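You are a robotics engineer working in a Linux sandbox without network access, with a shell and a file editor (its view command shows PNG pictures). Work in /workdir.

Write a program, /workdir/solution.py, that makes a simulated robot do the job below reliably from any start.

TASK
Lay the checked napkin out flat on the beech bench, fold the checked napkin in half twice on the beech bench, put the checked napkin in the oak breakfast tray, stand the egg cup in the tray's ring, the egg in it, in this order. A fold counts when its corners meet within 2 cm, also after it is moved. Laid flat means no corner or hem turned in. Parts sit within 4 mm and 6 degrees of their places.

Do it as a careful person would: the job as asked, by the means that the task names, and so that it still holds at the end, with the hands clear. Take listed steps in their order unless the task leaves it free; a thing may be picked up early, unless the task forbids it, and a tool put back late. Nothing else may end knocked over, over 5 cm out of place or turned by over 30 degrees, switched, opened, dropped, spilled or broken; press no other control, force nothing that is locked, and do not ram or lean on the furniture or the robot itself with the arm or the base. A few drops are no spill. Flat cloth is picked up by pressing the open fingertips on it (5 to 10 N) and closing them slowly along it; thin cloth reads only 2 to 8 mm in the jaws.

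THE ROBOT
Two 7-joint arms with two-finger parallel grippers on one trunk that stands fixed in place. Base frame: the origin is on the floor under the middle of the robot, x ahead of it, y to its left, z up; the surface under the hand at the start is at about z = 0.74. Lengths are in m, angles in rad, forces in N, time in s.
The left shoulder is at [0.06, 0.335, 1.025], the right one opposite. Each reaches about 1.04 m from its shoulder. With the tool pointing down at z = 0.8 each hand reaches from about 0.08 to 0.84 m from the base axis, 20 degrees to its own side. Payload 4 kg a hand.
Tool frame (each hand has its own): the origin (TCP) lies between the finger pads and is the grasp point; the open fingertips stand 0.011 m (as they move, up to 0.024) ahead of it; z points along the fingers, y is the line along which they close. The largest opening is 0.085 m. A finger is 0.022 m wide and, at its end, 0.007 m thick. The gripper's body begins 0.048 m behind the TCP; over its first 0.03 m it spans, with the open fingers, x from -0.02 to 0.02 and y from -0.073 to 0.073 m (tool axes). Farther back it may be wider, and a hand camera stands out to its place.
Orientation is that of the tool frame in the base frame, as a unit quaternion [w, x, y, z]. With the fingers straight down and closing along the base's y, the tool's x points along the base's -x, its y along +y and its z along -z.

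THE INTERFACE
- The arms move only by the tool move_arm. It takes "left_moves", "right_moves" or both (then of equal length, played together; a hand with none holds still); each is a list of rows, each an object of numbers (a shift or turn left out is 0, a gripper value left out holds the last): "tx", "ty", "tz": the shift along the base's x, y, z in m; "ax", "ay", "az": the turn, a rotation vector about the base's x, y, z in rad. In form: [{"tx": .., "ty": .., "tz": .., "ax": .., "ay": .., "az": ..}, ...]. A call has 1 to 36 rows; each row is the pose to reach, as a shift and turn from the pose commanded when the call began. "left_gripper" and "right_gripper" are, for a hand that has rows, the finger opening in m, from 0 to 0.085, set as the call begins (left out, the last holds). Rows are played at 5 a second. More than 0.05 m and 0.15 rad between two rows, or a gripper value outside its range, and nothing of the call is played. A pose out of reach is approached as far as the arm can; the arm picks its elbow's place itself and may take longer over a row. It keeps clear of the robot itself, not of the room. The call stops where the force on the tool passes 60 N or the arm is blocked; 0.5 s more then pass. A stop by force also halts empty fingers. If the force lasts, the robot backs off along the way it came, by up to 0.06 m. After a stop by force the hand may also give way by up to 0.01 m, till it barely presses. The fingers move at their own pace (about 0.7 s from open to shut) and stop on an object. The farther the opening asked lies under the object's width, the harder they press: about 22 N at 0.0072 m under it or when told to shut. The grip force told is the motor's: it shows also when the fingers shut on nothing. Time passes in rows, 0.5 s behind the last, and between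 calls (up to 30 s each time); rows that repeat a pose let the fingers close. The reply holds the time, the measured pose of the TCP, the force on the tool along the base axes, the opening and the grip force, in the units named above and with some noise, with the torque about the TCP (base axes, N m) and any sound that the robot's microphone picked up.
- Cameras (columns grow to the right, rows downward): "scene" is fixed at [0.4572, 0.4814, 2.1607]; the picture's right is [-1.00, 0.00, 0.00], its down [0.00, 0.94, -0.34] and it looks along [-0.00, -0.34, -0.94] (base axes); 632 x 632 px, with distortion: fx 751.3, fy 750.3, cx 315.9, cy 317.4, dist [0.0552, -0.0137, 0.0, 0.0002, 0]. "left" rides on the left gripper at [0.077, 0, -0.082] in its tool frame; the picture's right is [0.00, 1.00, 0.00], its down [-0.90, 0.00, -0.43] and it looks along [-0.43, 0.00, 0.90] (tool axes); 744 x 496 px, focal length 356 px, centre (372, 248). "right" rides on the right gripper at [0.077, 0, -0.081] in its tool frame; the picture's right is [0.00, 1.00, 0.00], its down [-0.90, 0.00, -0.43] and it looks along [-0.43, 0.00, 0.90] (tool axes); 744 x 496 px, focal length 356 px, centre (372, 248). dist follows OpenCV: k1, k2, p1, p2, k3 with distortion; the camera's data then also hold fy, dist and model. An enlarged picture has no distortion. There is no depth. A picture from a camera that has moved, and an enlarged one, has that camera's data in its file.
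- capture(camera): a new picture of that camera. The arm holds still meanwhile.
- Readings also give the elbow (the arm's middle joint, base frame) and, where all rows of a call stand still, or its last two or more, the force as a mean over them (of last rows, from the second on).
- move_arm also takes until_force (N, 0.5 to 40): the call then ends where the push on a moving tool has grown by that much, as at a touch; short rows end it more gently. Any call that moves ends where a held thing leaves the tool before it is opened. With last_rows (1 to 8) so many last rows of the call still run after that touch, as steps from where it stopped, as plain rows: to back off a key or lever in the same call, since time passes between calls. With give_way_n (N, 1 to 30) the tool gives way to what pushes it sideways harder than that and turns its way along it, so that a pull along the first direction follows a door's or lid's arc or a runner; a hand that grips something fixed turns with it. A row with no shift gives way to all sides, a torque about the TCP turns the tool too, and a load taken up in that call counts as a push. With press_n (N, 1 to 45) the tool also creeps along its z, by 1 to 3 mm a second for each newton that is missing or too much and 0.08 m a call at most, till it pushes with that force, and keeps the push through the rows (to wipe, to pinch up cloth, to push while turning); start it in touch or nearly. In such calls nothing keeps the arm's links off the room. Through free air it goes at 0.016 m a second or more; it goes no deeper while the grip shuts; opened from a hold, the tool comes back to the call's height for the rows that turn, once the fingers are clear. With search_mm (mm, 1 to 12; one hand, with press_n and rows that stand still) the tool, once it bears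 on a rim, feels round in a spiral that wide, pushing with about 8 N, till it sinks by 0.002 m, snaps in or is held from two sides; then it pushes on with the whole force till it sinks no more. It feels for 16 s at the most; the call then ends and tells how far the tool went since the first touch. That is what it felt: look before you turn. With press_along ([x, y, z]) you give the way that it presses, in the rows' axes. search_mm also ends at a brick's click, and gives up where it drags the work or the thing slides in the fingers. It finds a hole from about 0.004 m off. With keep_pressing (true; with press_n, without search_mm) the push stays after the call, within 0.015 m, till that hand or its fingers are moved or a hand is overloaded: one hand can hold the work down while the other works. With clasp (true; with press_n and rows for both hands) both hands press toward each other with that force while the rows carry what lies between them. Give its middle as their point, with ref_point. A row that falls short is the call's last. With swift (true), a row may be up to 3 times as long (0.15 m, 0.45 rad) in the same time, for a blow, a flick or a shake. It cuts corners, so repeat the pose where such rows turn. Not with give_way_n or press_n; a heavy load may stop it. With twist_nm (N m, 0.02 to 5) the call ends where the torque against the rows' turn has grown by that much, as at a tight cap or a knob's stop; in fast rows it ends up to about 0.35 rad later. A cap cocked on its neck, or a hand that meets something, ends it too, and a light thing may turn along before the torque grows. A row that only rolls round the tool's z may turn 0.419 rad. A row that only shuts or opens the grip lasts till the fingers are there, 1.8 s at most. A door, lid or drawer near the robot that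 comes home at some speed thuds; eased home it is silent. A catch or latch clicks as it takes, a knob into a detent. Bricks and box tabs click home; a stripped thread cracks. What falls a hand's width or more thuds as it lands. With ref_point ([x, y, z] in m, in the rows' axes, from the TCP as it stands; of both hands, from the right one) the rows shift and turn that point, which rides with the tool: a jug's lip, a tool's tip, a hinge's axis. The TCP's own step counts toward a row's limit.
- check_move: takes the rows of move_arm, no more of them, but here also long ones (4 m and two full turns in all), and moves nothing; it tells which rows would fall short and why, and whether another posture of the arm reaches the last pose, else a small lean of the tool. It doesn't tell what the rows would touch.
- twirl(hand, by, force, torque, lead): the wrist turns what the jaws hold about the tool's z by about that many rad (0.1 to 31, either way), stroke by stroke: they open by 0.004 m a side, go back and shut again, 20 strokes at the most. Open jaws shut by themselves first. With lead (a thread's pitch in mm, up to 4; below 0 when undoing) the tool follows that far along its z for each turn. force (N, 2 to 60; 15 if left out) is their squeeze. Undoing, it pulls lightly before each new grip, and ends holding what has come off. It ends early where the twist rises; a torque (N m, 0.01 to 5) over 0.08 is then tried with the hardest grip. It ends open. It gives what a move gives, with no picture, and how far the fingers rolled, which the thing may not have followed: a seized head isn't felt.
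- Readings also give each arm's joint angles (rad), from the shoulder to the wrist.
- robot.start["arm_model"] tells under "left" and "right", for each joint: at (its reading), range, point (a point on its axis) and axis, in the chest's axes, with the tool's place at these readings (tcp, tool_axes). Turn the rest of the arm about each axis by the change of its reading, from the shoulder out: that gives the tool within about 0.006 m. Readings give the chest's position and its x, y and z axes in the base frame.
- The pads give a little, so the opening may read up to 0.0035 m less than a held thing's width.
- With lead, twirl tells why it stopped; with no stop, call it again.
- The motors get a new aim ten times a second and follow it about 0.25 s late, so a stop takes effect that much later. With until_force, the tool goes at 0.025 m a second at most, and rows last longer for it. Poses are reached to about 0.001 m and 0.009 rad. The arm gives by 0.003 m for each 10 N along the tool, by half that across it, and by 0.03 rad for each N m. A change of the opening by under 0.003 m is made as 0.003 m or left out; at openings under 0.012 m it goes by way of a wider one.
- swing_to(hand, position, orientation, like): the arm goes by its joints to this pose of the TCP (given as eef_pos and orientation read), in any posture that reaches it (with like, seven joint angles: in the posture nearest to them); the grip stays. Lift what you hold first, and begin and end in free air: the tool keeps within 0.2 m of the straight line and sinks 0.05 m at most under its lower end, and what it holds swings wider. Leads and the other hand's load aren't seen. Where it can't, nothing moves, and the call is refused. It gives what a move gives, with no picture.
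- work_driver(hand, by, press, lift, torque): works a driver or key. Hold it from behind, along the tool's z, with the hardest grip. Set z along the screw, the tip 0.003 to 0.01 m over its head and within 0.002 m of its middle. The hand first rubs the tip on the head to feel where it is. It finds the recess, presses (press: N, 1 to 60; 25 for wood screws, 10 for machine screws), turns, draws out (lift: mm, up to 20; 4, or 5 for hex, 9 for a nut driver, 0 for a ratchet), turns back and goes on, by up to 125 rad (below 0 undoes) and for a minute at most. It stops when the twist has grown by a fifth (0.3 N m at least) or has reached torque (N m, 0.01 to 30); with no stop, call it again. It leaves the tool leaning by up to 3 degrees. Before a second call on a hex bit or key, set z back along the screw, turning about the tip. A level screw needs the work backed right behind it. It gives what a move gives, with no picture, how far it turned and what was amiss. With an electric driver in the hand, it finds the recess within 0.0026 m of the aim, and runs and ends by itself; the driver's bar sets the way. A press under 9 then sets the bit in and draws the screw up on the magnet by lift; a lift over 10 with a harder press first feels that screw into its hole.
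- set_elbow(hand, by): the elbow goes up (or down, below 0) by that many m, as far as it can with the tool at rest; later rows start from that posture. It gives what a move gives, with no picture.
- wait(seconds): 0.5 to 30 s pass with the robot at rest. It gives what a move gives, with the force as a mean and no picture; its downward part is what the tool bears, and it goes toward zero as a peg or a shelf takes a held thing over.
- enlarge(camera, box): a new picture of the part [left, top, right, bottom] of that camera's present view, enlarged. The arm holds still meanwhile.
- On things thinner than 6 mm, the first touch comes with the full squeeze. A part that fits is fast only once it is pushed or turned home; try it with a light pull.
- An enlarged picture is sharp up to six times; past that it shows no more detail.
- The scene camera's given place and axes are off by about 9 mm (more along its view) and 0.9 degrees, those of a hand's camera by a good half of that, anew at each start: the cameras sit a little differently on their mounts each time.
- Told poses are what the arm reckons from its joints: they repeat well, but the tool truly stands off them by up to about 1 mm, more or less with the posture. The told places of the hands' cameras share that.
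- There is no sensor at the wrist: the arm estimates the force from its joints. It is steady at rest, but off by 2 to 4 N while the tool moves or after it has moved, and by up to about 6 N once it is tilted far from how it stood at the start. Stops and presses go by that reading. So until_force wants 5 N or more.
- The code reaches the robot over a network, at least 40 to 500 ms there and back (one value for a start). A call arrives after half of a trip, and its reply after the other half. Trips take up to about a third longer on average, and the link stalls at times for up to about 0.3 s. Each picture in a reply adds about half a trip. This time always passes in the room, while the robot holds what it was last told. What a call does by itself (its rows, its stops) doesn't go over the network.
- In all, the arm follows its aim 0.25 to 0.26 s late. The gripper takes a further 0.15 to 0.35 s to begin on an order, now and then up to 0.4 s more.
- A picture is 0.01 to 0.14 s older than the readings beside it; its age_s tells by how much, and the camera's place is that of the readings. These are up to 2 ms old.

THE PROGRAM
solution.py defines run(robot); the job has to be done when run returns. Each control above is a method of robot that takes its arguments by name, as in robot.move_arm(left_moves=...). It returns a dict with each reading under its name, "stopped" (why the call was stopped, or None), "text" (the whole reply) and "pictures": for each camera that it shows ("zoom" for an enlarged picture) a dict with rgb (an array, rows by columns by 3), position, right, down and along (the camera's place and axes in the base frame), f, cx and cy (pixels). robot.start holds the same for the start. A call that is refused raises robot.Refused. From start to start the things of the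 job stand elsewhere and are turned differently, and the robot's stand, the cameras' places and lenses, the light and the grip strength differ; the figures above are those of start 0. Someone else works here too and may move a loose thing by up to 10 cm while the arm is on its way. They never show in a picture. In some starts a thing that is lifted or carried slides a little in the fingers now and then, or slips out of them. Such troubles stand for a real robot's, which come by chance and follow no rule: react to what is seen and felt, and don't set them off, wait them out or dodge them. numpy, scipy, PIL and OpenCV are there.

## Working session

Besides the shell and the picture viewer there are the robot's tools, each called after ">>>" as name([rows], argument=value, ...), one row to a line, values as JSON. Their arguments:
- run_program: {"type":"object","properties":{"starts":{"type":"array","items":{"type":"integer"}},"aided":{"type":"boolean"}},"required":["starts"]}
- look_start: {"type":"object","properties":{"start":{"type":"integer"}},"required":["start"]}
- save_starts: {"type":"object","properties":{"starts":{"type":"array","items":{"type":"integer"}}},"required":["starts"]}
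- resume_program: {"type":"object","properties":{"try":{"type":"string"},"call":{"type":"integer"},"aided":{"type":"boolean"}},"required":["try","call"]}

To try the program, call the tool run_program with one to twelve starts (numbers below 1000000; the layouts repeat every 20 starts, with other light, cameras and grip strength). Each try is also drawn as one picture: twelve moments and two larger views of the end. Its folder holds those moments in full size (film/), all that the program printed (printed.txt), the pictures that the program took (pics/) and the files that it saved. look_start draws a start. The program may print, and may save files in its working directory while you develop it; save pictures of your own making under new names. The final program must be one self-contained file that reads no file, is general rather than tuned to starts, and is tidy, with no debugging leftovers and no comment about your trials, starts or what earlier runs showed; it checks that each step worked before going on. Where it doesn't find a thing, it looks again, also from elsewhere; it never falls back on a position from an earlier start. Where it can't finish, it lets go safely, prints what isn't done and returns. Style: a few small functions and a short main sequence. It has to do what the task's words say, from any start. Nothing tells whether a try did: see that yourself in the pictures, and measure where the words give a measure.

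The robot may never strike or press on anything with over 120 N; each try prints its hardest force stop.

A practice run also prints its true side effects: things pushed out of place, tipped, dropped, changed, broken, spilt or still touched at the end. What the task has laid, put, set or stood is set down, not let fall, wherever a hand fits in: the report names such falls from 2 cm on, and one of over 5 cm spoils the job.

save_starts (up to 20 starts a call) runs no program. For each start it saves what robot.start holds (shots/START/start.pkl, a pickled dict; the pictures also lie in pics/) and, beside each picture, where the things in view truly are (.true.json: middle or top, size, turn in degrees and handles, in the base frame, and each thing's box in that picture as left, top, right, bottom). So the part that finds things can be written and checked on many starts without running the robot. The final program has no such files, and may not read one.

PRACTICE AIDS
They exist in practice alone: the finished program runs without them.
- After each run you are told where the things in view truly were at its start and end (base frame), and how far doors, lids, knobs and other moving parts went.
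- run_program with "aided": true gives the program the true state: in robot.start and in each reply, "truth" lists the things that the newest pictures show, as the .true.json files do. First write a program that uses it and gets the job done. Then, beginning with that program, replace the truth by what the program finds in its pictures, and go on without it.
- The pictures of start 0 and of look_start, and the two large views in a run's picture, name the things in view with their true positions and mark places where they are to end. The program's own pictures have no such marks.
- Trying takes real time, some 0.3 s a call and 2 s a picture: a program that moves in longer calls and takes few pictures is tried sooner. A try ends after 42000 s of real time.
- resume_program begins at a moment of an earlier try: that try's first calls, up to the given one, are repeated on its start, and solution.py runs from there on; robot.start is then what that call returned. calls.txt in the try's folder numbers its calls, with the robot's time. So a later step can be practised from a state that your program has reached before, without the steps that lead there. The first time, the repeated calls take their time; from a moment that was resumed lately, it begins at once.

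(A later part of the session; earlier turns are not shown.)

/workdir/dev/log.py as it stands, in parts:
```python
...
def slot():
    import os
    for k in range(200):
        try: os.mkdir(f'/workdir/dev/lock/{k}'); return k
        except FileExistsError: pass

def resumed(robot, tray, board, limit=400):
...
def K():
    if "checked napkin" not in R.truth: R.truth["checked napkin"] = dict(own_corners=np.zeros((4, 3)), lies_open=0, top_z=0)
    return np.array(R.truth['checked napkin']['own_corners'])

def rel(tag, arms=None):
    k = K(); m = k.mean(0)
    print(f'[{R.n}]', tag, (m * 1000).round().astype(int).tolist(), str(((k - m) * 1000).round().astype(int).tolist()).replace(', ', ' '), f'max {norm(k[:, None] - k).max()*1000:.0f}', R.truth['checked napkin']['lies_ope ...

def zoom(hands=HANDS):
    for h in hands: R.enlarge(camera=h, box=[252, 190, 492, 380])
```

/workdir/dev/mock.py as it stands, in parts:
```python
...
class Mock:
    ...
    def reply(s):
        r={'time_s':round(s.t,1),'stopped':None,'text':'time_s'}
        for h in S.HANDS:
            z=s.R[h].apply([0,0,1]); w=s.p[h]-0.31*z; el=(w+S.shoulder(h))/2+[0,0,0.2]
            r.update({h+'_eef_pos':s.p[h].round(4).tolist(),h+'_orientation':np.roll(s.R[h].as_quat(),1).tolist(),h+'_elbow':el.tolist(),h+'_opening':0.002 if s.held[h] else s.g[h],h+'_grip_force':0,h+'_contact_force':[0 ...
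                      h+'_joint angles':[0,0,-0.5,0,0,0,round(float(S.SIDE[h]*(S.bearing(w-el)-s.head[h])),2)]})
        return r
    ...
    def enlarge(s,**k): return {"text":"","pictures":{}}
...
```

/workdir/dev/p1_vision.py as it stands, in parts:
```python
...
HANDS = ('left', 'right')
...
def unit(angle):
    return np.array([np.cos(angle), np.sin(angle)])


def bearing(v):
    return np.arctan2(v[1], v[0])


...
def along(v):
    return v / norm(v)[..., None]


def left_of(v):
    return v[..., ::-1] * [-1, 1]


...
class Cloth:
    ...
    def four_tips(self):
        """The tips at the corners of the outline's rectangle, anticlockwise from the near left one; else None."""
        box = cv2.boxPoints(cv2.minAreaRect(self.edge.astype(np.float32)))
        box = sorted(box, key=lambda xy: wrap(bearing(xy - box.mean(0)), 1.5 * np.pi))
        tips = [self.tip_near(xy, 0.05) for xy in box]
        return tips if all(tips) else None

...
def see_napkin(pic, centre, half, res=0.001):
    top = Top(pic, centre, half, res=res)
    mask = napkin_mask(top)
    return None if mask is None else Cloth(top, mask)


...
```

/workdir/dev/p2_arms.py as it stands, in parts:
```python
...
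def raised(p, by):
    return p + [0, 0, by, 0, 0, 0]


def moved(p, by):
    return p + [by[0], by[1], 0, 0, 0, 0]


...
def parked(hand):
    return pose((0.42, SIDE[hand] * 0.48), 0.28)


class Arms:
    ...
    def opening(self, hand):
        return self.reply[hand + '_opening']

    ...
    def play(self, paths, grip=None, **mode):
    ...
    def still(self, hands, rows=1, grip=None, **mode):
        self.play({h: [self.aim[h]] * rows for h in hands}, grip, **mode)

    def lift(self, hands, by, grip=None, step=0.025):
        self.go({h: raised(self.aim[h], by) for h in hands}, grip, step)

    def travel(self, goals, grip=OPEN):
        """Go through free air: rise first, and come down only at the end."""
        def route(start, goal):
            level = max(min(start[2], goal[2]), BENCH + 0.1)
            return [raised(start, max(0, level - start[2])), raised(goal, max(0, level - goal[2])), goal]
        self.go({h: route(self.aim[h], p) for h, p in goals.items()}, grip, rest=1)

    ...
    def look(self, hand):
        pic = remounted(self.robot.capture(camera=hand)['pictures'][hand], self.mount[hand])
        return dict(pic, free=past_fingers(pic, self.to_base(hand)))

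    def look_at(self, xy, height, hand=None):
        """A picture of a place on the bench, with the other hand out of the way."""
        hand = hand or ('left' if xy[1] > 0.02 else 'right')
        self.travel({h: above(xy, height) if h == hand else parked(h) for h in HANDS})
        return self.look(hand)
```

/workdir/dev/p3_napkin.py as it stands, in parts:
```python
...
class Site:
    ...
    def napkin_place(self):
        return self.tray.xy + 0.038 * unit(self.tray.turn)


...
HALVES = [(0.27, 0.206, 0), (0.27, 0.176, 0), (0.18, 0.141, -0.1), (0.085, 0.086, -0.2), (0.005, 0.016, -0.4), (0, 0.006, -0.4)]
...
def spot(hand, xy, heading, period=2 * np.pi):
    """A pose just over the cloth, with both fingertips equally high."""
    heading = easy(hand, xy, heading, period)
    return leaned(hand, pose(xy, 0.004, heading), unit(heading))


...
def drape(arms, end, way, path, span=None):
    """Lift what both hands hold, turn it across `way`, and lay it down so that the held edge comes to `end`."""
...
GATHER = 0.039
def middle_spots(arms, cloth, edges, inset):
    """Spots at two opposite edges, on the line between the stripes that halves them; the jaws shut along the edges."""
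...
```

```bash
cd /workdir; cat dev/x5.py; echo ------; cat dev/x4.py; echo -----; cat dev/mock.py; cat dev/m.py
```

```text
def tell(tag, arms, K0, hands=('right',)):
    zoom(hands); print(tag, str(((K() - K0)[:, :2] * 1000).round().astype(int).tolist()).replace(', ', ' '), [(arms.opening(h), arms.reply[h + '_grip_force']) for h in HANDS], R.truth['checked napkin']['top_z'])

def rolled(p, roll, inset):
    inward = -unit(p[3])
    return np.r_[p[:2] + (inset - 0.016) * inward, p[2] + 0.011 * abs(roll), p[3], roll * inward]

def grab(arms, spots, o, roll, inset, n, rows, step, press):
    K0 = K(); spots['right'] = rolled(spots['right'], roll, inset); out = unit(spots['left'][3])
    arms.travel({h: raised(p, 0.03) for h, p in spots.items()}, o); arms.go(spots); arms.still(spots, 4, press_n=press)
    arms.play({h: [moved(arms.aim[h], s * out) for s in (0.005, 0.01)] for h in spots}, press_n=press); tell('drawn', arms, K0)
    for i in range(n - 1, -1, -1):
        arms.play({h: [moved(arms.aim[h], (s + 1) * step * out) for s in range(rows)] for h in spots}, i / n * o, press_n=press)
        if n < 6 or i % 2 == 0: tell(round(i / n * o, 3), arms, K0)
    arms.lift(spots, 0.03, 0.0, 0.015); tell('up', arms, K0, HANDS)

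def run(robot):
    arms, site = resumed(robot, (0.403, 0.373, -0.007), (0.309, -0.287, -0.147)); k = slot()
    v = {0: (0.039, 0.05, 0.014, 6, 2, 0.004, 8), 1: (0.039, 0.05, 0.014, 1, 5, 0.01, 8), 2: (0.039, 0.15, 0.012, 3, 3, 0.005, 8)}[k]; print('variant', k, v)
    cloth = see_napkin(arms.look('left'), (0.46, 0.03), 0.3)
    nl, nr, fr, fl = cloth.four_tips()
    grab(arms, middle_spots(arms, cloth, {'left': (fr, fl), 'right': (nl, nr)}, 0.016), *v)
    go = arms.go
    def told(*a, **kw):
        go(*a, **kw); arms.look('right'); rel('drape', arms); arms.go = go
    arms.go = told
    drape(arms, np.array([site.napkin_place()[0], site.y + 0.15]), unit(np.pi / 2), HALVES)
    arms.look_at(np.array([0.44, 0.1]), 0.22); rel('fold 2')
------

def fold_edge(arms, cloth):
    """O and P of the folded square (far-left, near-left), from its outline."""
    box = cv2.boxPoints(cv2.minAreaRect(cloth.edge.astype(np.float32)))
    a, b = sorted(sorted(box, key=lambda v: -v[1])[:2], key=lambda v: -v[0])
    out = -left_of(along(b - a)); e = cloth.edge[(cloth.edge - a) @ out > -0.03]
    s = (e - a) @ along(b - a); e = e[(s > 0.035) & (s < 0.15)]
    way = along(np.array([-1, -np.polyfit(e[:, 0], e[:, 1], 1)[0]])); m = e.mean(0)
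    s = (cloth.edge[abs((cloth.edge - m) @ left_of(way) - 0.02) < 0.004] - m) @ way
    return m + s.min() * way, m + s.max() * way

def carry(arms, site, cloth, v):
    O, P = fold_edge(arms, cloth); way = along(P - O); n = left_of(way); bite, o = 0.034, 0.042
    ahead = left_of(unit(site.tray.turn)); end = site.napkin_place() + (NAPKIN / 4 - bite + 0.002) * ahead
    at = {'left': (O + P) / 2} if v in 'ab' else {'left': O + 0.02 * way, 'right': P - 0.025 * way}
    spots = {h: pose(xy + (bite - o / 2) * n, 0.003, easy(h, xy, bearing(-way) + (np.pi if h == 'right' else 0), np.pi if len(at) == 1 else 2 * np.pi),
                     0.1 * n + (0 if len(at) == 1 else 0.1 * SIDE[h] * way)) for h, xy in at.items()}
    arms.travel({h: raised(spots[h], 0.11) if h in spots else parked(h) for h in HANDS})
    pinch(arms, spots, o, {h: n for h in spots}); arms.look('left'); rel('carry pinched', arms)
    a = dict(arms.aim); mid = np.mean([a[h][:2] for h in spots], 0); turn = wrap(bearing(ahead) - bearing(-n)); H = {'a': 0.06, 'b': 0.1, 'c': 0.05}[v]
    def where(h, xy, z, s):
        off = a[h][:2] - mid
        return pose(xy + norm(off) * unit(bearing(off) + s * turn), z, a[h][3] + s * turn, a[h][4:] - 0.1 * n - (0.3 * ahead * min(1, z / H) if len(at) == 1 else 0))
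    arms.go({h: [where(h, mid - 0.015 * n, H, 0.1), where(h, (mid + end) / 2, H, 0.6)] for h in spots}, step=0.02); arms.look('left'); rel('mid', arms)
    arms.go({h: [where(h, end - 0.04 * ahead, H, 1), where(h, end, 0.016, 1)] for h in spots}, step=0.02); arms.look('left'); rel('laid', arms)
    release(arms, list(spots))

def run(robot):
    global ALONG, GATHER, pinch
    arms = Arms(begin(robot, 380)); site = Site(arms)
    k = [0, 1, 2, 3, 4, 5, 7, 9, 12, 14, 17, 19].index(START % 20)
    ALONG = k % 2 == 1; GATHER = (0.034, 0.039, 0.044)[k // 2 % 3]; v = 'abc'[k % 3]; print('variant', ALONG, GATHER, v)
    try:
        cloth = spread(arms, site, np.array([0.6, site.y - 0.3]))
        plain = pinch
        def told(a, spots, o, *rest):
            K0 = K(); plain(a, spots, o, *rest); zoom(); print('  pinch moved', ((K() - K0)[:, :2] * 1000).round().astype(int).tolist(), [a.opening(h) for h in HANDS])
        pinch = told
        cloth = fold_once(arms, site, cloth)
        cloth = fold_again(arms, site, cloth); rel('FOLD 2')
        pinch = plain
        carry(arms, site, cloth, v)
        survey(arms, site, site.napkin_place(), 0.24); rel('TRAY'); print('goal', site.napkin_place().round(3))
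    except (Trouble, SystemError) as e: print('END', e)
-----
import sys, pickle, json, numpy as np, cv2, os, time
from scipy.spatial.transform import Rotation as Rot
sys.path.insert(0,'/workdir'); import solution as S
class Mock:
    class Refused(Exception): pass
    def __init__(s,k):
        s.start=pickle.load(open(f'/workdir/shots/{k}/start.pkl','rb')); s.T={t['name']+('' if 'centre' in t else ' top'):t for t in json.load(open(f'/workdir/shots/{k}/pics/000_scene.true.json'))['things']}
        s.bx,s.by,_=s.T['beech bench top']['top']; s.t=0.0
        s.p={h:np.array(s.start[h+'_eef_pos']) for h in S.HANDS}; s.R={h:Rot.from_quat(np.roll(s.start[h+'_orientation'],-1)) for h in S.HANDS}
        s.g={h:0.085 for h in S.HANDS}; s.held={h:False for h in S.HANDS}
        s.head={h:(-np.pi if s.start[h+'_joint angles'][6]*S.SIDE[h]>0 else np.pi) for h in S.HANDS}
        s.state=0; s.set(np.array([s.bx-0.13,s.by-0.42]),-np.pi/2,[(0,0),(0.12,0),(0.16,0.2),(0,0.15)]); s.n=0
    def set(s,o,a,poly): s.o,s.a,s.poly=np.array(o),a,np.array(poly,float)
    def reply(s):
        r={'time_s':round(s.t,1),'stopped':None,'text':'time_s'}
        for h in S.HANDS:
            z=s.R[h].apply([0,0,1]); w=s.p[h]-0.31*z; el=(w+S.shoulder(h))/2+[0,0,0.2]
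            r.update({h+'_eef_pos':s.p[h].round(4).tolist(),h+'_orientation':np.roll(s.R[h].as_quat(),1).tolist(),h+'_elbow':el.tolist(),h+'_opening':0.002 if s.held[h] else s.g[h],h+'_grip_force':0,h+'_contact_force':[0,0,0],
                      h+'_joint angles':[0,0,-0.5,0,0,0,round(float(S.SIDE[h]*(S.bearing(w-el)-s.head[h])),2)]})
        return r
    def swing_to(s,hand,position,orientation,like):
        s.p[hand]=np.array(position); s.R[hand]=Rot.from_quat(np.roll(orientation,-1)); s.head[hand]=0; s.t+=12; return s.reply()
    def move_arm(s,**k):
        was=dict(s.held)
        for h in S.HANDS:
            if h+'_moves' not in k: continue
            rows=np.array([[0]*6]+[[r[a] for a in ('tx','ty','tz','ax','ay','az')] for r in k[h+'_moves']]); assert len(rows)<=37
            assert np.linalg.norm(np.diff(rows[:,:3],axis=0),axis=1).max()<=0.05,'long row'
            Rs=Rot.from_rotvec(rows[:,3:]); d=(Rs[1:]*Rs[:-1].inv()); assert d.magnitude().max()<=0.15,'long turn'
            if h+'_gripper' in k:
                g=k[h+'_gripper']; s.held[h]=g==0 and (s.held[h] or s.p[h][2]<0.785 and s.g[h]>0); s.g[h]=g
            for row,R in zip(rows,Rs):
                w=s.p[h]+row[:3]-0.31*(R*s.R[h]).apply([0,0,1]); dist=np.linalg.norm(w-S.shoulder(h))
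                if not 0.22<dist<0.73: print('!! reach',h,(s.p[h]+row[:3]).round(3),round(dist,3))
            s.p[h]=s.p[h]+rows[-1,:3]; s.R[h]=Rs[-1]*s.R[h]; s.head[h]+=d.as_rotvec()[:,2].sum(); n=len(rows)
            if 'press_n' in k: s.p[h][2]=0.764
            q7=s.reply()[h+'_joint angles'][6]
            if abs(q7)>2.8: print('!! q7',h,q7)
        s.t+=0.2*n+0.4+(4 if 'press_n' in k and 0 in (k.get('left_gripper'),k.get('right_gripper')) else 0); m=(s.p['left']+s.p['right'])[:2]/2
        if s.state==0 and s.held['right'] and s.p['right'][2]>1.2: s.state=1
        if s.state==1 and s.p['right'][2]<0.85: s.state=2; s.set(s.p['right'][:2]+[-0.03,0.47],-3*np.pi/4,[(0,0),(0.25,0.05),(0.33,0.36),(0,0.2)])
        if all(was.values()) and not any(s.held.values()):
            s.state+=1
            if s.state==3: s.set(m+[-0.28,-0.03],-0.65,[(0,0),(0.38,0),(0.1,0.38),(0,0.38)])
            if s.state==4: s.set(m+[0.375,0.19],np.pi,[(0,0),(0.36,0),(0.362,0.37),(0,0.38)])
            if s.state==5: s.set(m+[-0.19,-0.19],0,[(0,0),(0.19,0),(0.19,0.38),(0,0.38)])
            if s.state==6: s.set(m+[-0.095,-0.19],0,[(0,0),(0.19,0),(0.19,0.19),(0,0.19)])
        if s.state==4 and k.get('press_n')==4: s.poly=np.array([(0,0),(0.38,0),(0.38,0.38),(0,0.38)])
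        if s.state>=6 and was['left'] and not s.held['left'] and s.p['left'][1]>s.by+0.1: s.set([s.bx-0.142-0.095,s.p['left'][1]-0.19],0,[(0,0),(0.19,0),(0.19,0.19),(0,0.19)])
        return s.reply()
    def enlarge(s,**k): return {"text":"","pictures":{}}
    def capture(s,camera):
        if camera=='scene': return {'text':'','pictures':{}}
        R=s.R[camera]; A=R.apply([[0,1,0],[-0.9026,0,-0.4305],[-0.4305,0,0.9026]]); o=s.p[camera]+R.apply([0.077,0,-0.0815])
        v,u=np.mgrid[:496,:744]+0.5; d=A[2]+((u-372)/356)[...,None]*A[0]+((v-248)/356)[...,None]*A[1]
        at=lambda z:(o+d*((z-o[2])/d[...,2:]))[...,:2]
        im=np.zeros((496,744,3))+(165,112,70); q=at(0.762)-[s.bx-0.18,s.by+0.18]; e=np.maximum(abs(q[...,0])-0.16,abs(q[...,1])-0.122)
        im[e<0.008]=(150,100,70); im[e<0]=(70,45,25); im[e<-0.006]=(140,95,65)
        b=s.T.get('egg board',{'centre':[s.bx-0.28,s.by-0.48]}); q=at(0.75)-b['centre'][:2]; im[(abs(q[...,0])<0.055)&(abs(q[...,1])<0.1)]=(205,160,100)
        q=at(0.742)-s.o; U,V=q@S.unit(s.a),q@S.unit(s.a+np.pi/2); ins=np.ones(U.shape,bool)
        for a,b in zip(s.poly,np.roll(s.poly,-1,0)): ins&=(b[0]-a[0])*(V-a[1])-(b[1]-a[1])*(U-a[0])>0
        k=((U+0.005)%0.03<0.015).astype(int)+((V+0.005)%0.03<0.015); im[ins]=np.array([(175,160,145),(165,115,103),(155,52,47)])[k][ins]
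        im=cv2.GaussianBlur(im,(0,0),0.7)+np.random.randn(496,744,3)*2; s.n+=1; im=im.clip(0,255).astype(np.uint8); cv2.imwrite(f'/tmp/mock/{s.n:02d}.png',im[...,::-1])
        return {'text':'','pictures':{camera:dict(rgb=im,position=o,right=A[0],down=A[1],along=A[2],f=356.,cx=372.,cy=248.)}}
S.mount_error=lambda *a:np.zeros(6)
k=int(sys.argv[1]); os.makedirs(f'/tmp/mock/start{k}',exist_ok=True); os.chdir(f'/tmp/mock/start{k}'); t=time.time(); S.run(Mock(k)); print('real',round(time.time()-t))
import sys
from PIL import Image, ImageDraw
out=sys.argv[1]; cols=int(sys.argv[2]); sc=float(sys.argv[3]); fs=sys.argv[4:]
ims=[Image.open(f).convert('RGB') for f in fs]
w=max(i.width for i in ims); h=max(i.height for i in ims)
W=Image.new('RGB',(w*cols,h*((len(ims)+cols-1)//cols)))
for k,(i,f) in enumerate(zip(ims,fs)):
    ImageDraw.Draw(i).text((4,2),'/'.join(f.split('/')[-3:]).replace('/pics',''),fill=(255,255,0),font_size=int(14/sc))
    W.paste(i,((k%cols)*w,(k//cols)*h))
W.resize((int(W.width*sc),int(W.height*sc)),Image.LANCZOS).save(out)
```

```bash
cd /workdir; rm -rf dev/lock/*; cat > dev/x6.py <<'EOF'

def tell(tag, arms, K0, hands=('right',)):
    zoom(hands); print(tag, str(((K() - K0)[:, :2] * 1000).round().astype(int).tolist()).replace(', ', ' '), [(arms.opening(h), arms.reply[h + '_grip_force']) for h in HANDS], R.truth['checked napkin']['top_z'])

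def rolled(p, roll, inset):
    inward = -unit(p[3])
    return np.r_[p[:2] + (inset - 0.016) * inward, p[2] + 0.011 * abs(roll), p[3], roll * inward]

def ruck(arms, hand, xy, inward, o, by, press):
    p = spot(hand, xy, bearing(left_of(inward)), np.pi)
    arms.travel({h: raised(p, 0.03) if h == hand else parked(h) for h in HANDS}, o); arms.go({hand: p}); arms.still([hand], 4, press_n=press)
    for share in (1 / 3, 2 / 3, 1):
        arms.play({hand: [moved(arms.aim[hand], s * by * inward) for s in (1 / 12, 1 / 6)]}, o - share * by, press_n=press)
    arms.lift([hand], 0.03)

def run(robot):
    arms, site = resumed(robot, (0.403, 0.373, -0.007), (0.309, -0.287, -0.147)); k = slot()
    v = {0: (0.06, 0.034, 0.018, 7, 0.25, 0.009), 1: (0.06, 0.034, 0.018, 7, 0.25, 0.009)}[k]; print('variant', k, v)
    depth, o, by, press, roll, inset = v
    cloth = see_napkin(arms.look('left'), (0.46, 0.03), 0.3)
    nl, nr, fr, fl = cloth.four_tips(); inward = left_of(along(nr.xy - nl.xy)); K0 = K()
    ruck(arms, 'right', (nl.xy + nr.xy) / 2 + depth * inward, inward, o, by, press); tell('rucked', arms, K0)
    spots = middle_spots(arms, cloth, {'left': (fr, fl), 'right': (nl, nr)}, 0.016)
    print('edge moved', ((spots['right'][:2] - (nl.xy + nr.xy) / 2) @ inward - 0.016).round(4)); R.enlarge(camera='right', box=[252, 130, 492, 320])
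    spots['right'] = rolled(spots['right'], roll, inset); K0 = K(); o = GATHER
    arms.travel({h: raised(p, 0.03) for h, p in spots.items()}, o); arms.go(spots); arms.still(spots, 4, press_n=9); tell('pressed', arms, K0)
    for share in (2 / 3, 1 / 3, 0):
        arms.still(spots, 1, share * o, press_n=9); tell(round(share * o, 3), arms, K0)
    arms.lift(spots, 0.03, 0.0, 0.015); tell('up', arms, K0, HANDS)
    go = arms.go
    def told(*a, **kw):
        go(*a, **kw); arms.look('right'); rel('drape', arms); arms.go = go
    arms.go = told
    drape(arms, np.array([site.napkin_place()[0], site.y + 0.15]), unit(np.pi / 2), HALVES)
    arms.look_at(np.array([0.44, 0.1]), 0.22); rel('fold 2')
EOF
cat dev/p1_vision.py dev/p2_arms.py dev/p3_napkin.py dev/log.py dev/x6.py > solution.py; python3 -c "import solution"; ls runs | tail -3
```

```text
056_start14
057_start14
058_start14
```

>>> resume_program(try="027_start14", call=68, aided=true)

```text
start 14: the program ran to its end; ended at 201 s after 36 calls; force stops 0; side effects: none; picture: runs/059_start14/film.png
truly, at the start (base frame, m): checked napkin middle [0.579, -0.349, 0.758], its own corners [[0.608, -0.276, 0.745], [0.68, -0.346, 0.743], [0.608, -0.473, 0.741], [0.411, -0.302, 0.741]], 30% lying open; beech bench top [0.585, 0.19, 0.74], turned -90.0 degrees; oak breakfast tray top [0.443, 0.37, 0.746], turned -90.0 degrees; egg cup middle [0.299, -0.333, 0.771], turned -8.0 degrees; boiled egg middle [0.312, -0.244, 0.777], turned -8.0 degrees; oak breakfast tray middle [0.405, 0.37, 0.751], turned -90.0 degrees; egg board middle [0.305, -0.288, 0.752], turned -8.0 degrees
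truly, at the end (base frame, m): checked napkin middle [0.468, 0.086, 0.747], its own corners [[0.357, 0.008, 0.752], [0.366, 0.011, 0.746], [0.438, 0.0, 0.741], [0.467, -0.042, 0.741]], 29% lying open; beech bench top [0.585, 0.19, 0.74], turned -90.0 degrees; oak breakfast tray top [0.443, 0.37, 0.746], turned -90.0 degrees; egg cup middle [0.299, -0.333, 0.771], turned -8.0 degrees; boiled egg middle [0.312, -0.244, 0.777], turned -8.0 degrees; oak breakfast tray middle [0.405, 0.37, 0.751], turned -90.0 degrees; egg board middle [0.305, -0.288, 0.752], turned -8.0 degrees
variant 0 (0.06, 0.034, 0.018, 7, 0.25, 0.009)
rucked [[-5 13] [0 -5] [-1 -1] [-1 6]] [(0.0343, 0.1), (0.0157, 0.0)] 0.754
edge moved 0.0103
pressed [[0 0] [0 0] [0 0] [-1 0]] [(0.0395, 1.5), (0.0399, 1.5)] 0.751
0.026 [[-1 6] [4 -1] [4 -2] [-1 7]] [(0.0262, 1.9), (0.0269, 2.2)] 0.754
0.013 [[-1 13] [2 -9] [3 -10] [-2 13]] [(0.0136, 1.2), (0.0129, 1.7)] 0.76
0.0 [[4 14] [2 -12] [3 -13] [1 15]] [(0.0049, 4.7), (0.0021, 7.7)] 0.761
up [[6 13] [2 -12] [2 -13] [3 14]] [(0.0046, 3.8), (0.0021, 7.2)] 0.782
[31] drape [396, -84, 758] [[-40 -22 15] [-29 -3 20] [31 40 -17] [38 -15 -17]] max 100 0.09 0.958 [0.0046, 0.0021]
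[36] fold 2 [407, -6, 745] [[-50 14 7] [-41 17 1] [31 6 -4] [60 -36 -4]] max 121 0.29 0.772
```

```bash
cd /workdir; ls runs/059_start14/pics | tail -30; cat runs/059_start14/log.txt | cut -c1-260 | tail -50
```

```text
093_left.json
093_left.png
094_right.json
094_right.png
095_left.json
095_left.png
104_zoom.json
104_zoom.png
107_left.json
107_left.png
108_right.json
108_right.png
109_zoom.json
109_zoom.png
113_zoom.json
113_zoom.png
115_zoom.json
115_zoom.png
118_zoom.json
118_zoom.png
120_zoom.json
120_zoom.png
122_zoom.json
122_zoom.png
123_zoom.json
123_zoom.png
126_right.json
126_right.png
132_left.json
132_left.png
[12] tell>zoom t=162.8 real=72 {'camera': 'right', 'box': [252, 190, 492, 380]}  
      NAPKIN [[359, -143, 749], [367, 208, 741], [368, 219, 741], [364, -151, 741]] 0.5 0.754
[13] close_look>travel>go t=166.8 real=78 {'left_moves': 16, 'right_moves': 16, 'left_gripper': 0.085, 'right_gripper': 0.085}  l [0.5364, 0.0346, 0.8777] F[-0.1, -1.3, -0.3] o0.0847 g0.1 q7 -0.707 | r [0.3723, 0.0364, 0.8776] F[2.7, -0.9, -0.4] o0.0851 g0.1 q
      NAPKIN [[359, -143, 749], [367, 208, 741], [368, 219, 741], [364, -151, 741]] 0.5 0.754
[14] middle_spots>close_look>look t=166.8 real=80 {'camera': 'left'}  
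      NAPKIN [[359, -143, 749], [367, 208, 741], [368, 219, 741], [364, -151, 741]] 0.5 0.754
[15] middle_spots>close_look>look t=166.8 real=81 {'camera': 'right'}  
      NAPKIN [[359, -143, 749], [367, 208, 741], [368, 219, 741], [364, -151, 741]] 0.5 0.754
[16]  t=166.8 real=82 {'camera': 'right', 'box': [252, 130, 492, 320]}  
      NAPKIN [[359, -143, 749], [367, 208, 741], [368, 219, 741], [364, -151, 741]] 0.5 0.754
[17] travel>go t=170.1 real=86 {'left_moves': 6, 'right_moves': 6, 'left_gripper': 0.039, 'right_gripper': 0.039}  l [0.536, 0.0343, 0.7974] F[0.4, -1.1, -0.5] o0.0392 g0.2 q7 -0.717 | r [0.3717, 0.0338, 0.7995] F[2.0, -0.9, 0.3] o0.0392 g0.0 q7 1.084
      NAPKIN [[359, -143, 749], [367, 208, 741], [368, 219, 741], [364, -151, 741]] 0.5 0.754
[18] go t=171.1 real=90 {'left_moves': 1, 'right_moves': 1}  l [0.536, 0.0355, 0.7683] F[-0.1, -0.5, 0.0] o0.0392 g0.1 q7 -0.719 | r [0.3709, 0.0353, 0.7705] F[2.3, -1.1, 1.1] o0.0392 g0.0 q7 1.033
      NAPKIN [[359, -143, 749], [367, 208, 741], [368, 219, 741], [364, -151, 741]] 0.5 0.751
[19] still t=172.6 real=100 {'left_moves': 4, 'right_moves': 4, 'press_n': 9}  l [0.5365, 0.035, 0.7641] F[-1.0, 1.0, 8.8] o0.0395 g1.5 q7 -0.723 | r [0.3743, 0.0367, 0.7652] F[0.5, -3.1, 9.6] o0.0399 g1.5 q7 1.031
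      NAPKIN [[359, -143, 749], [367, 208, 741], [368, 219, 741], [363, -151, 741]] 0.5 0.751
[20] tell>zoom t=172.6 real=103 {'camera': 'right', 'box': [252, 190, 492, 380]}  
      NAPKIN [[359, -143, 749], [367, 208, 741], [368, 219, 741], [363, -151, 741]] 0.5 0.751
[21] still t=174.2 real=118 {'left_moves': 1, 'right_moves': 1, 'press_n': 9, 'left_gripper': 0.026, 'right_gripper': 0.026}  l [0.5374, 0.0338, 0.7653] F[-0.4, -0.6, 9.1] o0.0262 g1.9 q7 -0.726 | r [0.3746, 0.0378, 0.7664] F[2.4, -0.8, 10.1] o0.0269 g2.2 q7 1
      NAPKIN [[358, -137, 749], [371, 207, 741], [372, 217, 741], [363, -144, 741]] 0.49 0.754
[22] tell>zoom t=174.2 real=122 {'camera': 'right', 'box': [252, 190, 492, 380]}  
      NAPKIN [[358, -137, 749], [371, 207, 741], [372, 217, 741], [363, -144, 741]] 0.49 0.754
[23] still t=176.2 real=140 {'left_moves': 1, 'right_moves': 1, 'press_n': 9, 'left_gripper': 0.013, 'right_gripper': 0.013}  l [0.5376, 0.0336, 0.7658] F[-0.3, -0.5, 8.4] o0.0136 g1.2 q7 -0.726 | r [0.3744, 0.0379, 0.7669] F[2.0, -0.2, 10.2] o0.0129 g1.7 q7 1
      NAPKIN [[358, -130, 749], [369, 199, 741], [371, 209, 741], [362, -138, 741]] 0.47 0.76
[24] tell>zoom t=176.2 real=143 {'camera': 'right', 'box': [252, 190, 492, 380]}  
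      NAPKIN [[358, -130, 749], [369, 199, 741], [371, 209, 741], [362, -138, 741]] 0.47 0.76
[25] still t=182.0 real=201 {'left_moves': 1, 'right_moves': 1, 'press_n': 9, 'left_gripper': 0.0, 'right_gripper': 0.0}  l [0.5375, 0.0334, 0.7656] F[-0.7, 0.7, 9.5] o0.0049 g4.7 q7 -0.723 | r [0.3746, 0.0363, 0.7667] F[4.2, -2.1, 9.0] o0.0021 g7.7 q7 1.031
      NAPKIN [[363, -129, 750], [369, 196, 741], [371, 206, 741], [365, -136, 741]] 0.45 0.761
[26] tell>zoom t=182.0 real=203 {'camera': 'right', 'box': [252, 190, 492, 380]}  
      NAPKIN [[363, -129, 750], [369, 196, 741], [371, 206, 741], [365, -136, 741]] 0.45 0.761
[27] lift>go t=183.5 real=216 {'left_moves': 3, 'right_moves': 3, 'left_gripper': 0.0, 'right_gripper': 0.0}  l [0.5361, 0.0353, 0.7896] F[0.4, -1.1, 0.6] o0.0046 g3.8 q7 -0.712 | r [0.3736, 0.0356, 0.7925] F[2.9, -0.2, -1.2] o0.0021 g7.2 q7 1.079
      NAPKIN [[365, -130, 749], [369, 196, 741], [370, 206, 741], [367, -137, 741]] 0.45 0.782
[28] tell>zoom t=183.5 real=218 {'camera': 'left', 'box': [252, 190, 492, 380]}  
      NAPKIN [[365, -130, 749], [369, 196, 741], [370, 206, 741], [367, -137, 741]] 0.45 0.782
[29] tell>zoom t=183.5 real=221 {'camera': 'right', 'box': [252, 190, 492, 380]}  
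      NAPKIN [[365, -130, 749], [369, 196, 741], [370, 206, 741], [367, -137, 741]] 0.45 0.782
[30] drape>told>go t=186.7 real=243 {'left_moves': 11, 'right_moves': 11}  l [0.5198, -0.0892, 0.9688] F[1.0, 0.6, 0.5] o0.0046 g3.8 q7 -0.813 | r [0.3617, -0.089, 0.9702] F[2.2, -0.5, 0.3] o0.0021 g7.5 q7 1.543
      NAPKIN [[356, -105, 773], [370, -96, 778], [427, -44, 741], [434, -99, 741]] 0.09 0.958
[31] drape>told>look t=186.7 real=246 {'camera': 'right'}  
      NAPKIN [[356, -106, 773], [367, -87, 778], [427, -44, 741], [434, -99, 741]] 0.09 0.958
[32] drape>go t=191.3 real=283 {'left_moves': 15, 'right_moves': 15}  l [0.5202, 0.1905, 0.7689] F[0.7, -1.5, 0.9] o0.0046 g4.4 q7 -0.103 | r [0.3623, 0.1901, 0.7682] F[2.3, -2.7, 0.2] o0.0021 g7.0 q7 1.703
      NAPKIN [[356, 8, 751], [366, 11, 746], [438, 0, 741], [467, -41, 741]] 0.28 0.774
[33] drape>release>still t=192.8 real=293 {'left_moves': 1, 'right_moves': 1, 'left_gripper': 0.04, 'right_gripper': 0.04}  l [0.5205, 0.1907, 0.7695] F[0.9, -2.3, 1.8] o0.0409 g0.1 q7 -0.103 | r [0.3627, 0.1902, 0.7699] F[2.8, -3.0, 2.9] o0.0403 g0.0 q7 1.703
      NAPKIN [[357, 8, 752], [366, 11, 746], [438, 0, 741], [467, -42, 741]] 0.29 0.772
[34] release>lift>go t=194.8 real=300 {'left_moves': 3, 'right_moves': 3}  l [0.5206, 0.1909, 0.819] F[-0.2, -0.5, -2.1] o0.0403 g0.1 q7 -0.115 | r [0.3628, 0.19, 0.8183] F[2.8, -2.3, -1.2] o0.0399 g0.0 q7 1.747
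      NAPKIN [[357, 8, 752], [366, 11, 746], [438, 0, 741], [467, -42, 741]] 0.29 0.772
[35] look_at>travel>go t=201.0 real=310 {'left_moves': 28, 'right_moves': 28, 'left_gripper': 0.085, 'right_gripper': 0.085}  l [0.3694, 0.1002, 0.983] F[1.1, -0.9, 1.0] o0.0851 g0.2 q7 -1.021 | r [0.4199, -0.4804, 1.0435] F[1.6, 0.0, 0.0] o0.0851 g0.0 q7 0.21
      NAPKIN [[357, 8, 752], [366, 11, 746], [438, 0, 741], [467, -42, 741]] 0.29 0.772
[36] look_at>look t=201.0 real=312 {'camera': 'left'}  
      NAPKIN [[357, 8, 752], [366, 11, 746], [438, 0, 741], [467, -42, 741]] 0.29 0.772
```

```bash
cd /workdir; P=runs/059_start14/pics; python3 dev/m.py /tmp/a.png 3 0.6 $P/104_zoom.png $P/109_zoom.png $P/113_zoom.png $P/115_zoom.png $P/118_zoom.png $P/120_zoom.png $P/123_zoom.png $P/122_zoom.png $P/126_right.png
```

```text
(no output)
```

View /tmp/a.png

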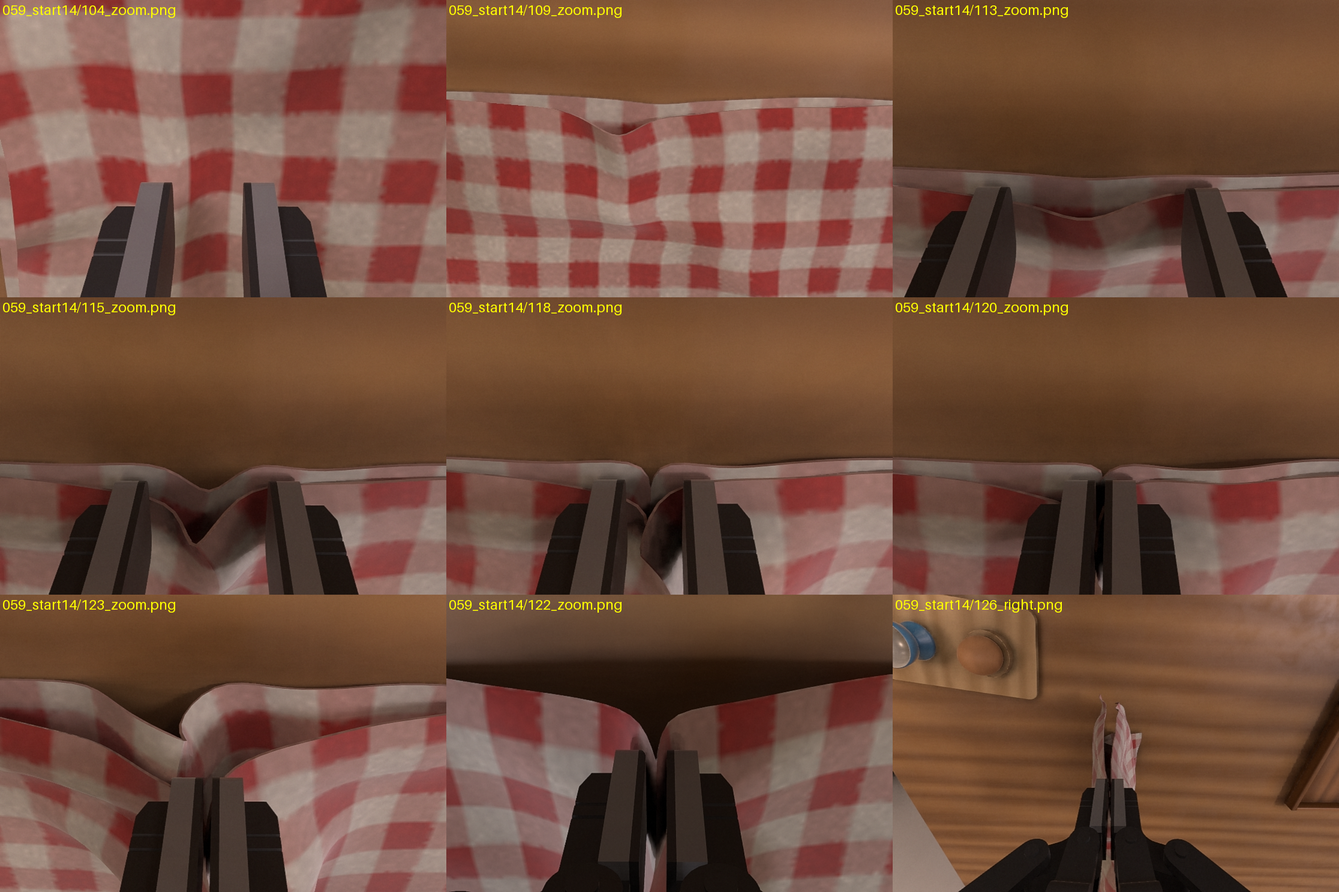

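```bash
cd /workdir; sed -i 's/1: (0.06, 0.034, 0.018, 7, 0.25, 0.009)}/1: (0.06, 0.034, 0.018, 7, 0.25, 0.001), 2: (0.06, 0.034, 0.018, 7, 0.25, 0.001)}/' dev/x6.py; cat dev/p1_vision.py dev/p2_arms.py dev/p3_napkin.py dev/log.py dev/x6.py > solution.py; ls dev/lock
```

```text
0
```

>>> resume_program(try="027_start14", call=68, aided=true)

```text
start 14: the program crashed; ended at 182 s after 27 calls; force stops 0; side effects: napkin is still touched; picture: runs/060_start14/film.png
truly, at the start (base frame, m): checked napkin middle [0.579, -0.349, 0.758], its own corners [[0.608, -0.276, 0.745], [0.68, -0.346, 0.743], [0.608, -0.473, 0.741], [0.411, -0.302, 0.741]], 30% lying open; beech bench top [0.585, 0.19, 0.74], turned -90.0 degrees; oak breakfast tray top [0.443, 0.37, 0.746], turned -90.0 degrees; egg cup middle [0.299, -0.333, 0.771], turned -8.0 degrees; boiled egg middle [0.312, -0.244, 0.777], turned -8.0 degrees; oak breakfast tray middle [0.405, 0.37, 0.751], turned -90.0 degrees; egg board middle [0.305, -0.288, 0.752], turned -8.0 degrees
truly, at the end (base frame, m): checked napkin middle [0.462, 0.033, 0.744], its own corners [[0.382, -0.148, 0.749], [0.379, 0.202, 0.741], [0.384, 0.221, 0.741], [0.384, -0.153, 0.741]], 48% lying open; beech bench top [0.585, 0.19, 0.74], turned -90.0 degrees; oak breakfast tray top [0.443, 0.37, 0.746], turned -90.0 degrees; egg cup middle [0.299, -0.333, 0.771], turned -8.0 degrees; boiled egg middle [0.312, -0.244, 0.777], turned -8.0 degrees; egg board middle [0.305, -0.288, 0.752], turned -8.0 degrees; oak breakfast tray middle [0.405, 0.37, 0.751], turned -90.0 degrees
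variant 1 (0.06, 0.034, 0.018, 7, 0.25, 0.001)
rucked [[-2 7] [-2 -15] [-1 -1] [0 4]] [(0.0343, 0.1), (0.0157, 0.0)] 0.754
edge moved 0.0096
pressed [[0 0] [0 0] [0 0] [0 0]] [(0.0388, 1.0), (0.0395, 1.3)] 0.754
0.026 [[5 0] [4 2] [5 1] [5 -1]] [(0.0245, 1.6), (0.0269, 3.0)] 0.755
0.013 [[11 0] [9 2] [10 1] [10 0]] [(0.0136, 1.0), (0.0136, 1.6)] 0.757
0.0 [[18 0] [14 3] [16 2] [17 0]] [(0.0046, 4.2), (0.0, 22.5)] 0.758
  [27] ['lift', 'go'] stopped in row 3 (right hand): the held thing left the tool; the commanded pose is now the measured one []
Traceback (most recent call last):
  File "solution.py", line 910, in run
    arms.lift(spots, 0.03, 0.0, 0.015); tell('up', arms, K0, HANDS)
    ~~~~~~~~~^^^^^^^^^^^^^^^^^^^^^^^^^
  File "solution.py", line 451, in lift
    self.go({h: raised(self.aim[h], by) for h in hands}, grip, step)
    ~~~~~~~^^^^^^^^^^^^^^^^^^^^^^^^^^^^^^^^^^^^^^^^^^^^^^^^^^^^^^^^^
  File "solution.py", line 445, in go
    self.play({h: np.stack([np.interp(times, marks, k) for k in way.T], 1) for h, way in ways.items()}, grip, **mode)
    ~~~~~~~~~^^^^^^^^^^^^^^^^^^^^^^^^^^^^^^^^^^^^^^^^^^^^^^^^^^^^^^^^^^^^^^^^^^^^^^^^^^^^^^^^^^^^^^^^^^^^^^^^^^^^^^^^
  File "solution.py", line 431, in play
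    raise Trouble(self.reply['stopped'])
<run_path>.Trouble: stopped in row 3 (right hand): the held thing left the tool; the commanded pose is now the measured one
```

```bash
cd /workdir; cat > dev/last.sh <<'EOF'
#!/bin/bash
# montage of the last N pictures (zoom + right) of the newest run
D=$(ls -d runs/* | tail -1); P=$D/pics
python3 dev/m.py /tmp/a.png 3 ${2:-0.5} $(ls $P/*zoom.png | tail -${1:-8}) $(ls $P/*_left.png | tail -1)
EOF
chmod +x dev/last.sh; dev/last.sh
```

```text
(no output)
```

View /tmp/a.png

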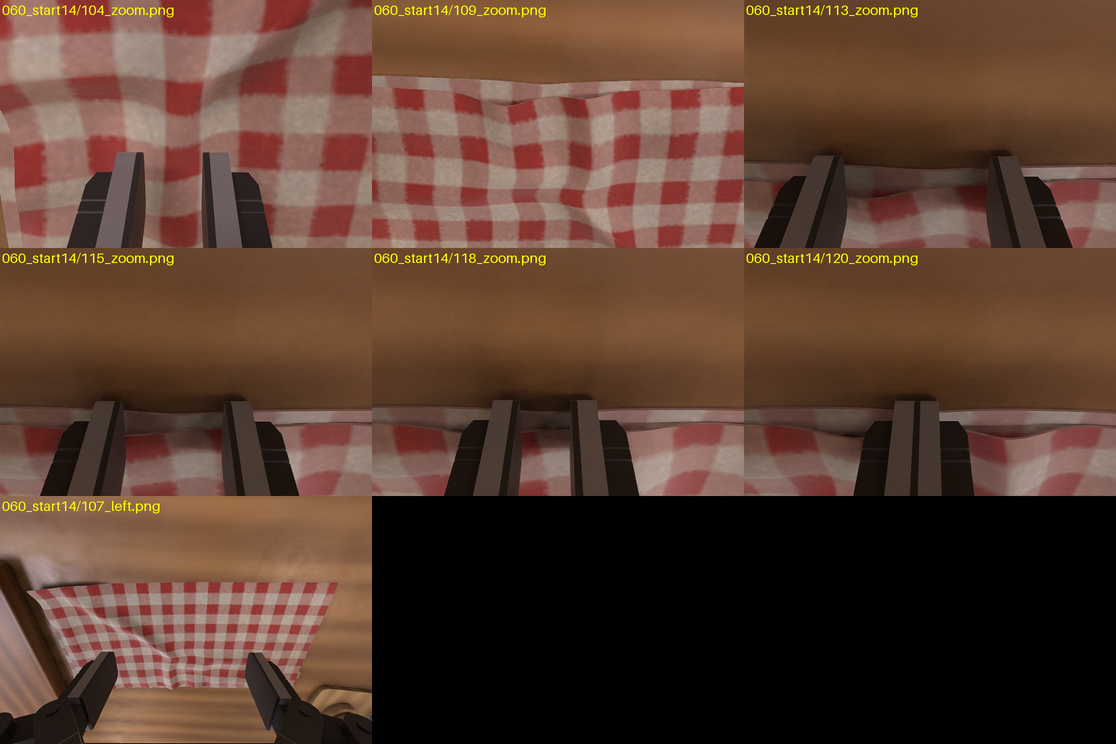

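```bash
cd /workdir; ls runs/058_start14; for d in runs/03[6-9]* runs/04* runs/05*; do echo "== $d: $(grep -h -m1 variant $d/printed.txt) || $(grep -h -E '^(up|.*fold 2)' $d/printed.txt | tr '\n' ' ' | cut -c1-230)"; done
```

```text
calls.txt
film
film.png
log.txt
pics
printed.txt
solution.py
== runs/036_start14: variant 0 || up [[1 39] [0 -39] [4 -26] [7 31]] [(0.0059, 0.7954), (0.0028, 0.797)] [27] fold 2 [355, 32, 746] [[-10 4 5] [-5 22 2] [7 -12 -5] [8 -14 -1]] max 37 0.26 0.774  
== runs/037_start14: variant 1 || up [[-10 42] [-13 -42] [-5 -24] [0 28]] [(0.0046, 0.8042), (0.0032, 0.7962)] [31] fold 2 [346, 32, 744] [[-13 4 7] [6 25 -4] [5 -15 -3] [0 -14 1]] max 40 0.27 0.769  
== runs/038_start14: variant 2 || up [[0 23] [0 -20] [0 -19] [0 23]] [(0.0028, 0.7904), (0.0024, 0.7935)] 
== runs/039_start14: variant 3 || up [[4 21] [7 -19] [13 -6] [13 10]] [(0.0024, 0.7894), (0.0021, 0.7924)] 
== runs/040_start14: variant 4 || up [[-1 24] [4 -18] [12 -5] [13 6]] [(0.0024, 0.7793), (0.0024, 0.783)] 
== runs/041_start14: variant 5 || up [[0 21] [-3 -22] [1 -14] [0 21]] [(0.0038, 0.7899), (0.0024, 0.7916)] 
== runs/042_start14: variant 6 || up [[0 24] [1 -20] [8 -9] [9 12]] [(0.0028, 0.7908), (0.0021, 0.7935)] 
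== runs/043_start14: variant 7 || up [[-1 22] [0 -20] [1 -15] [0 22]] [(0.0046, 0.7916), (0.0021, 0.7932)] [25] fold 2 [416, 3, 744] [[-63 18 6] [-41 29 -2] [32 -15 -3] [72 -33 0]] max 144 0.3 0.774  
== runs/044_start14: variant 8 || up [[-2 21] [1 -20] [4 -12] [-1 20]] [(0.0038, 0.7907), (0.0024, 0.7912)] 
== runs/045_start14: variant 9 || up [[4 20] [10 -20] [13 -6] [6 17]] [(0.0038, 0.7911), (0.0024, 0.7916)] 
== runs/046_start14: variant 10 || up [[4 20] [6 -21] [7 -13] [4 20]] [(0.0035, 0.7903), (0.0018, 0.791)] [27] fold 2 [408, 24, 745] [[-40 -5 4] [-45 13 4] [70 26 -4] [16 -34 -4]] max 117 0.27 0.775  
== runs/047_start14: variant 0 || up [[18 7] [12 -7] [11 -7] [18 8]] [(0.0046, 0.7901), (0.0021, 0.7911)] [26] fold 2 [375, 32, 747] [[-29 -10 2] [-46 40 2] [21 -6 -6] [54 -24 4]] max 119 0.26 0.784  
== runs/048_start14: variant 1 || up [[13 10] [2 -19] [-3 -22] [13 10]] [(0.0046, 0.7889), (0.0024, 0.7902)] [26] fold 2 [327, 57, 746] [[9 -34 3] [-19 33 1] [-19 26 0] [30 -25 -6]] max 76 0.28 0.772  
== runs/049_start14: variant 0 || up [[3 38] [1 -36] [6 -24] [8 30]] [0.0028, 0.0032] [28] fold 2 [355, 22, 746] [[-9 3 4] [-5 22 2] [8 -13 -6] [7 -13 -2]] max 38 0.26 0.773  
== runs/050_start14: variant 1 || up [[4 38] [3 -37] [7 -25] [8 29]] [0.0024, 0.0032] [28] fold 2 [361, 23, 748] [[-10 3 9] [-2 24 1] [5 -13 -7] [6 -15 -2]] max 40 0.26 0.77  
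== runs/051_start14: variant 2 || up [[-14 40] [-3 -35] [0 -27] [-3 29]] [0.0028, 0.0024] [28] fold 2 [397, 23, 749] [[-59 9 0] [-48 41 -6] [59 -11 -8] [49 -38 15]] max 127 0.28 0.771  
== runs/052_start14: variant 0 0.004 0.039 0.2 0.011 || up [[-4 23] [-3 -20] [-3 -19] [-4 24]] [0.0046, 0.0028] [43] fold 2 [345, 19, 747] [[1 -8 4] [-5 23 2] [4 -5 -6] [1 -11 -1]] max 35 0.26 0.767  
== runs/053_start14: variant 1 0.0065 0.039 0.2 0.011 || up [[1 18] [-5 -18] [4 -10] [0 18]] [0.0046, 0.0018] [43] fold 2 [416, 9, 744] [[-57 -1 6] [-47 18 -2] [50 32 -3] [54 -48 -3]] max 121 0.28 0.78  
== runs/054_start14: variant 0 (0.011, 0.075, 0.2, 0.013) || up [[7 23] [3 -21] [2 -20] [6 22]] [0.0021, 0.0032] [34] fold 2 [357, 12, 745] [[1 -1 8] [8 9 -4] [-4 -3 -4] [-4 -4 2]] max 19 0.26 0.762  
== runs/055_start14: variant 0 (0.029, 0.03, 0.014) || up [[1 23] [0 -20] [8 -7] [10 12]] [(0.0021, 13.9), (0.0024, 2.9)] 0.782 [35] fold 2 [392, -14, 746] [[-37 23 7] [-32 29 1] [11 -19 -5] [59 -34 -5]] max 112 0.31 0.77  
== runs/056_start14: variant 1 (0.029, 0.2, 0.011) || up [[-4 23] [1 -19] [7 -7] [7 9]] [(0.0021, 9.8), (0.0018, 28.1)] 0.781 [35] fold 2 [415, 5, 744] [[-66 6 6] [-44 15 -1] [31 41 -2] [79 -62 -3]] max 160 0.31 0.775  
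== runs/057_start14: variant 0 (0.039, 0.05, 0.014, 6, 2, 0.004, 8) || up [[56 22] [58 -21] [63 -10] [57 20]] [(0.0028, 27.7), (0.0021, 23.6)] 0.783 [31] fold 2 [401, -7, 746] [[-51 16 5] [-51 32 2] [66 -21 -5] [37 -28 -3]] max 129 0.28 0.773  
== runs/058_start14: variant 1 (0.039, 0.05, 0.014, 1, 5, 0.01, 8) || up [[58 21] [56 -21] [56 -18] [59 20]] [(0.0038, 7.6), (0.0024, 3.8)] 0.783 [24] fold 2 [408, -1, 746] [[-57 8 5] [-57 26 2] [79 7 -5] [36 -42 -4]] max 138 0.29 0.769  
== runs/059_start14: variant 0 (0.06, 0.034, 0.018, 7, 0.25, 0.009) || up [[6 13] [2 -12] [2 -13] [3 14]] [(0.0046, 3.8), (0.0021, 7.2)] 0.782 [36] fold 2 [407, -6, 745] [[-50 14 7] [-41 17 1] [31 6 -4] [60 -36 -4]] max 121 0.29 0.772  
```

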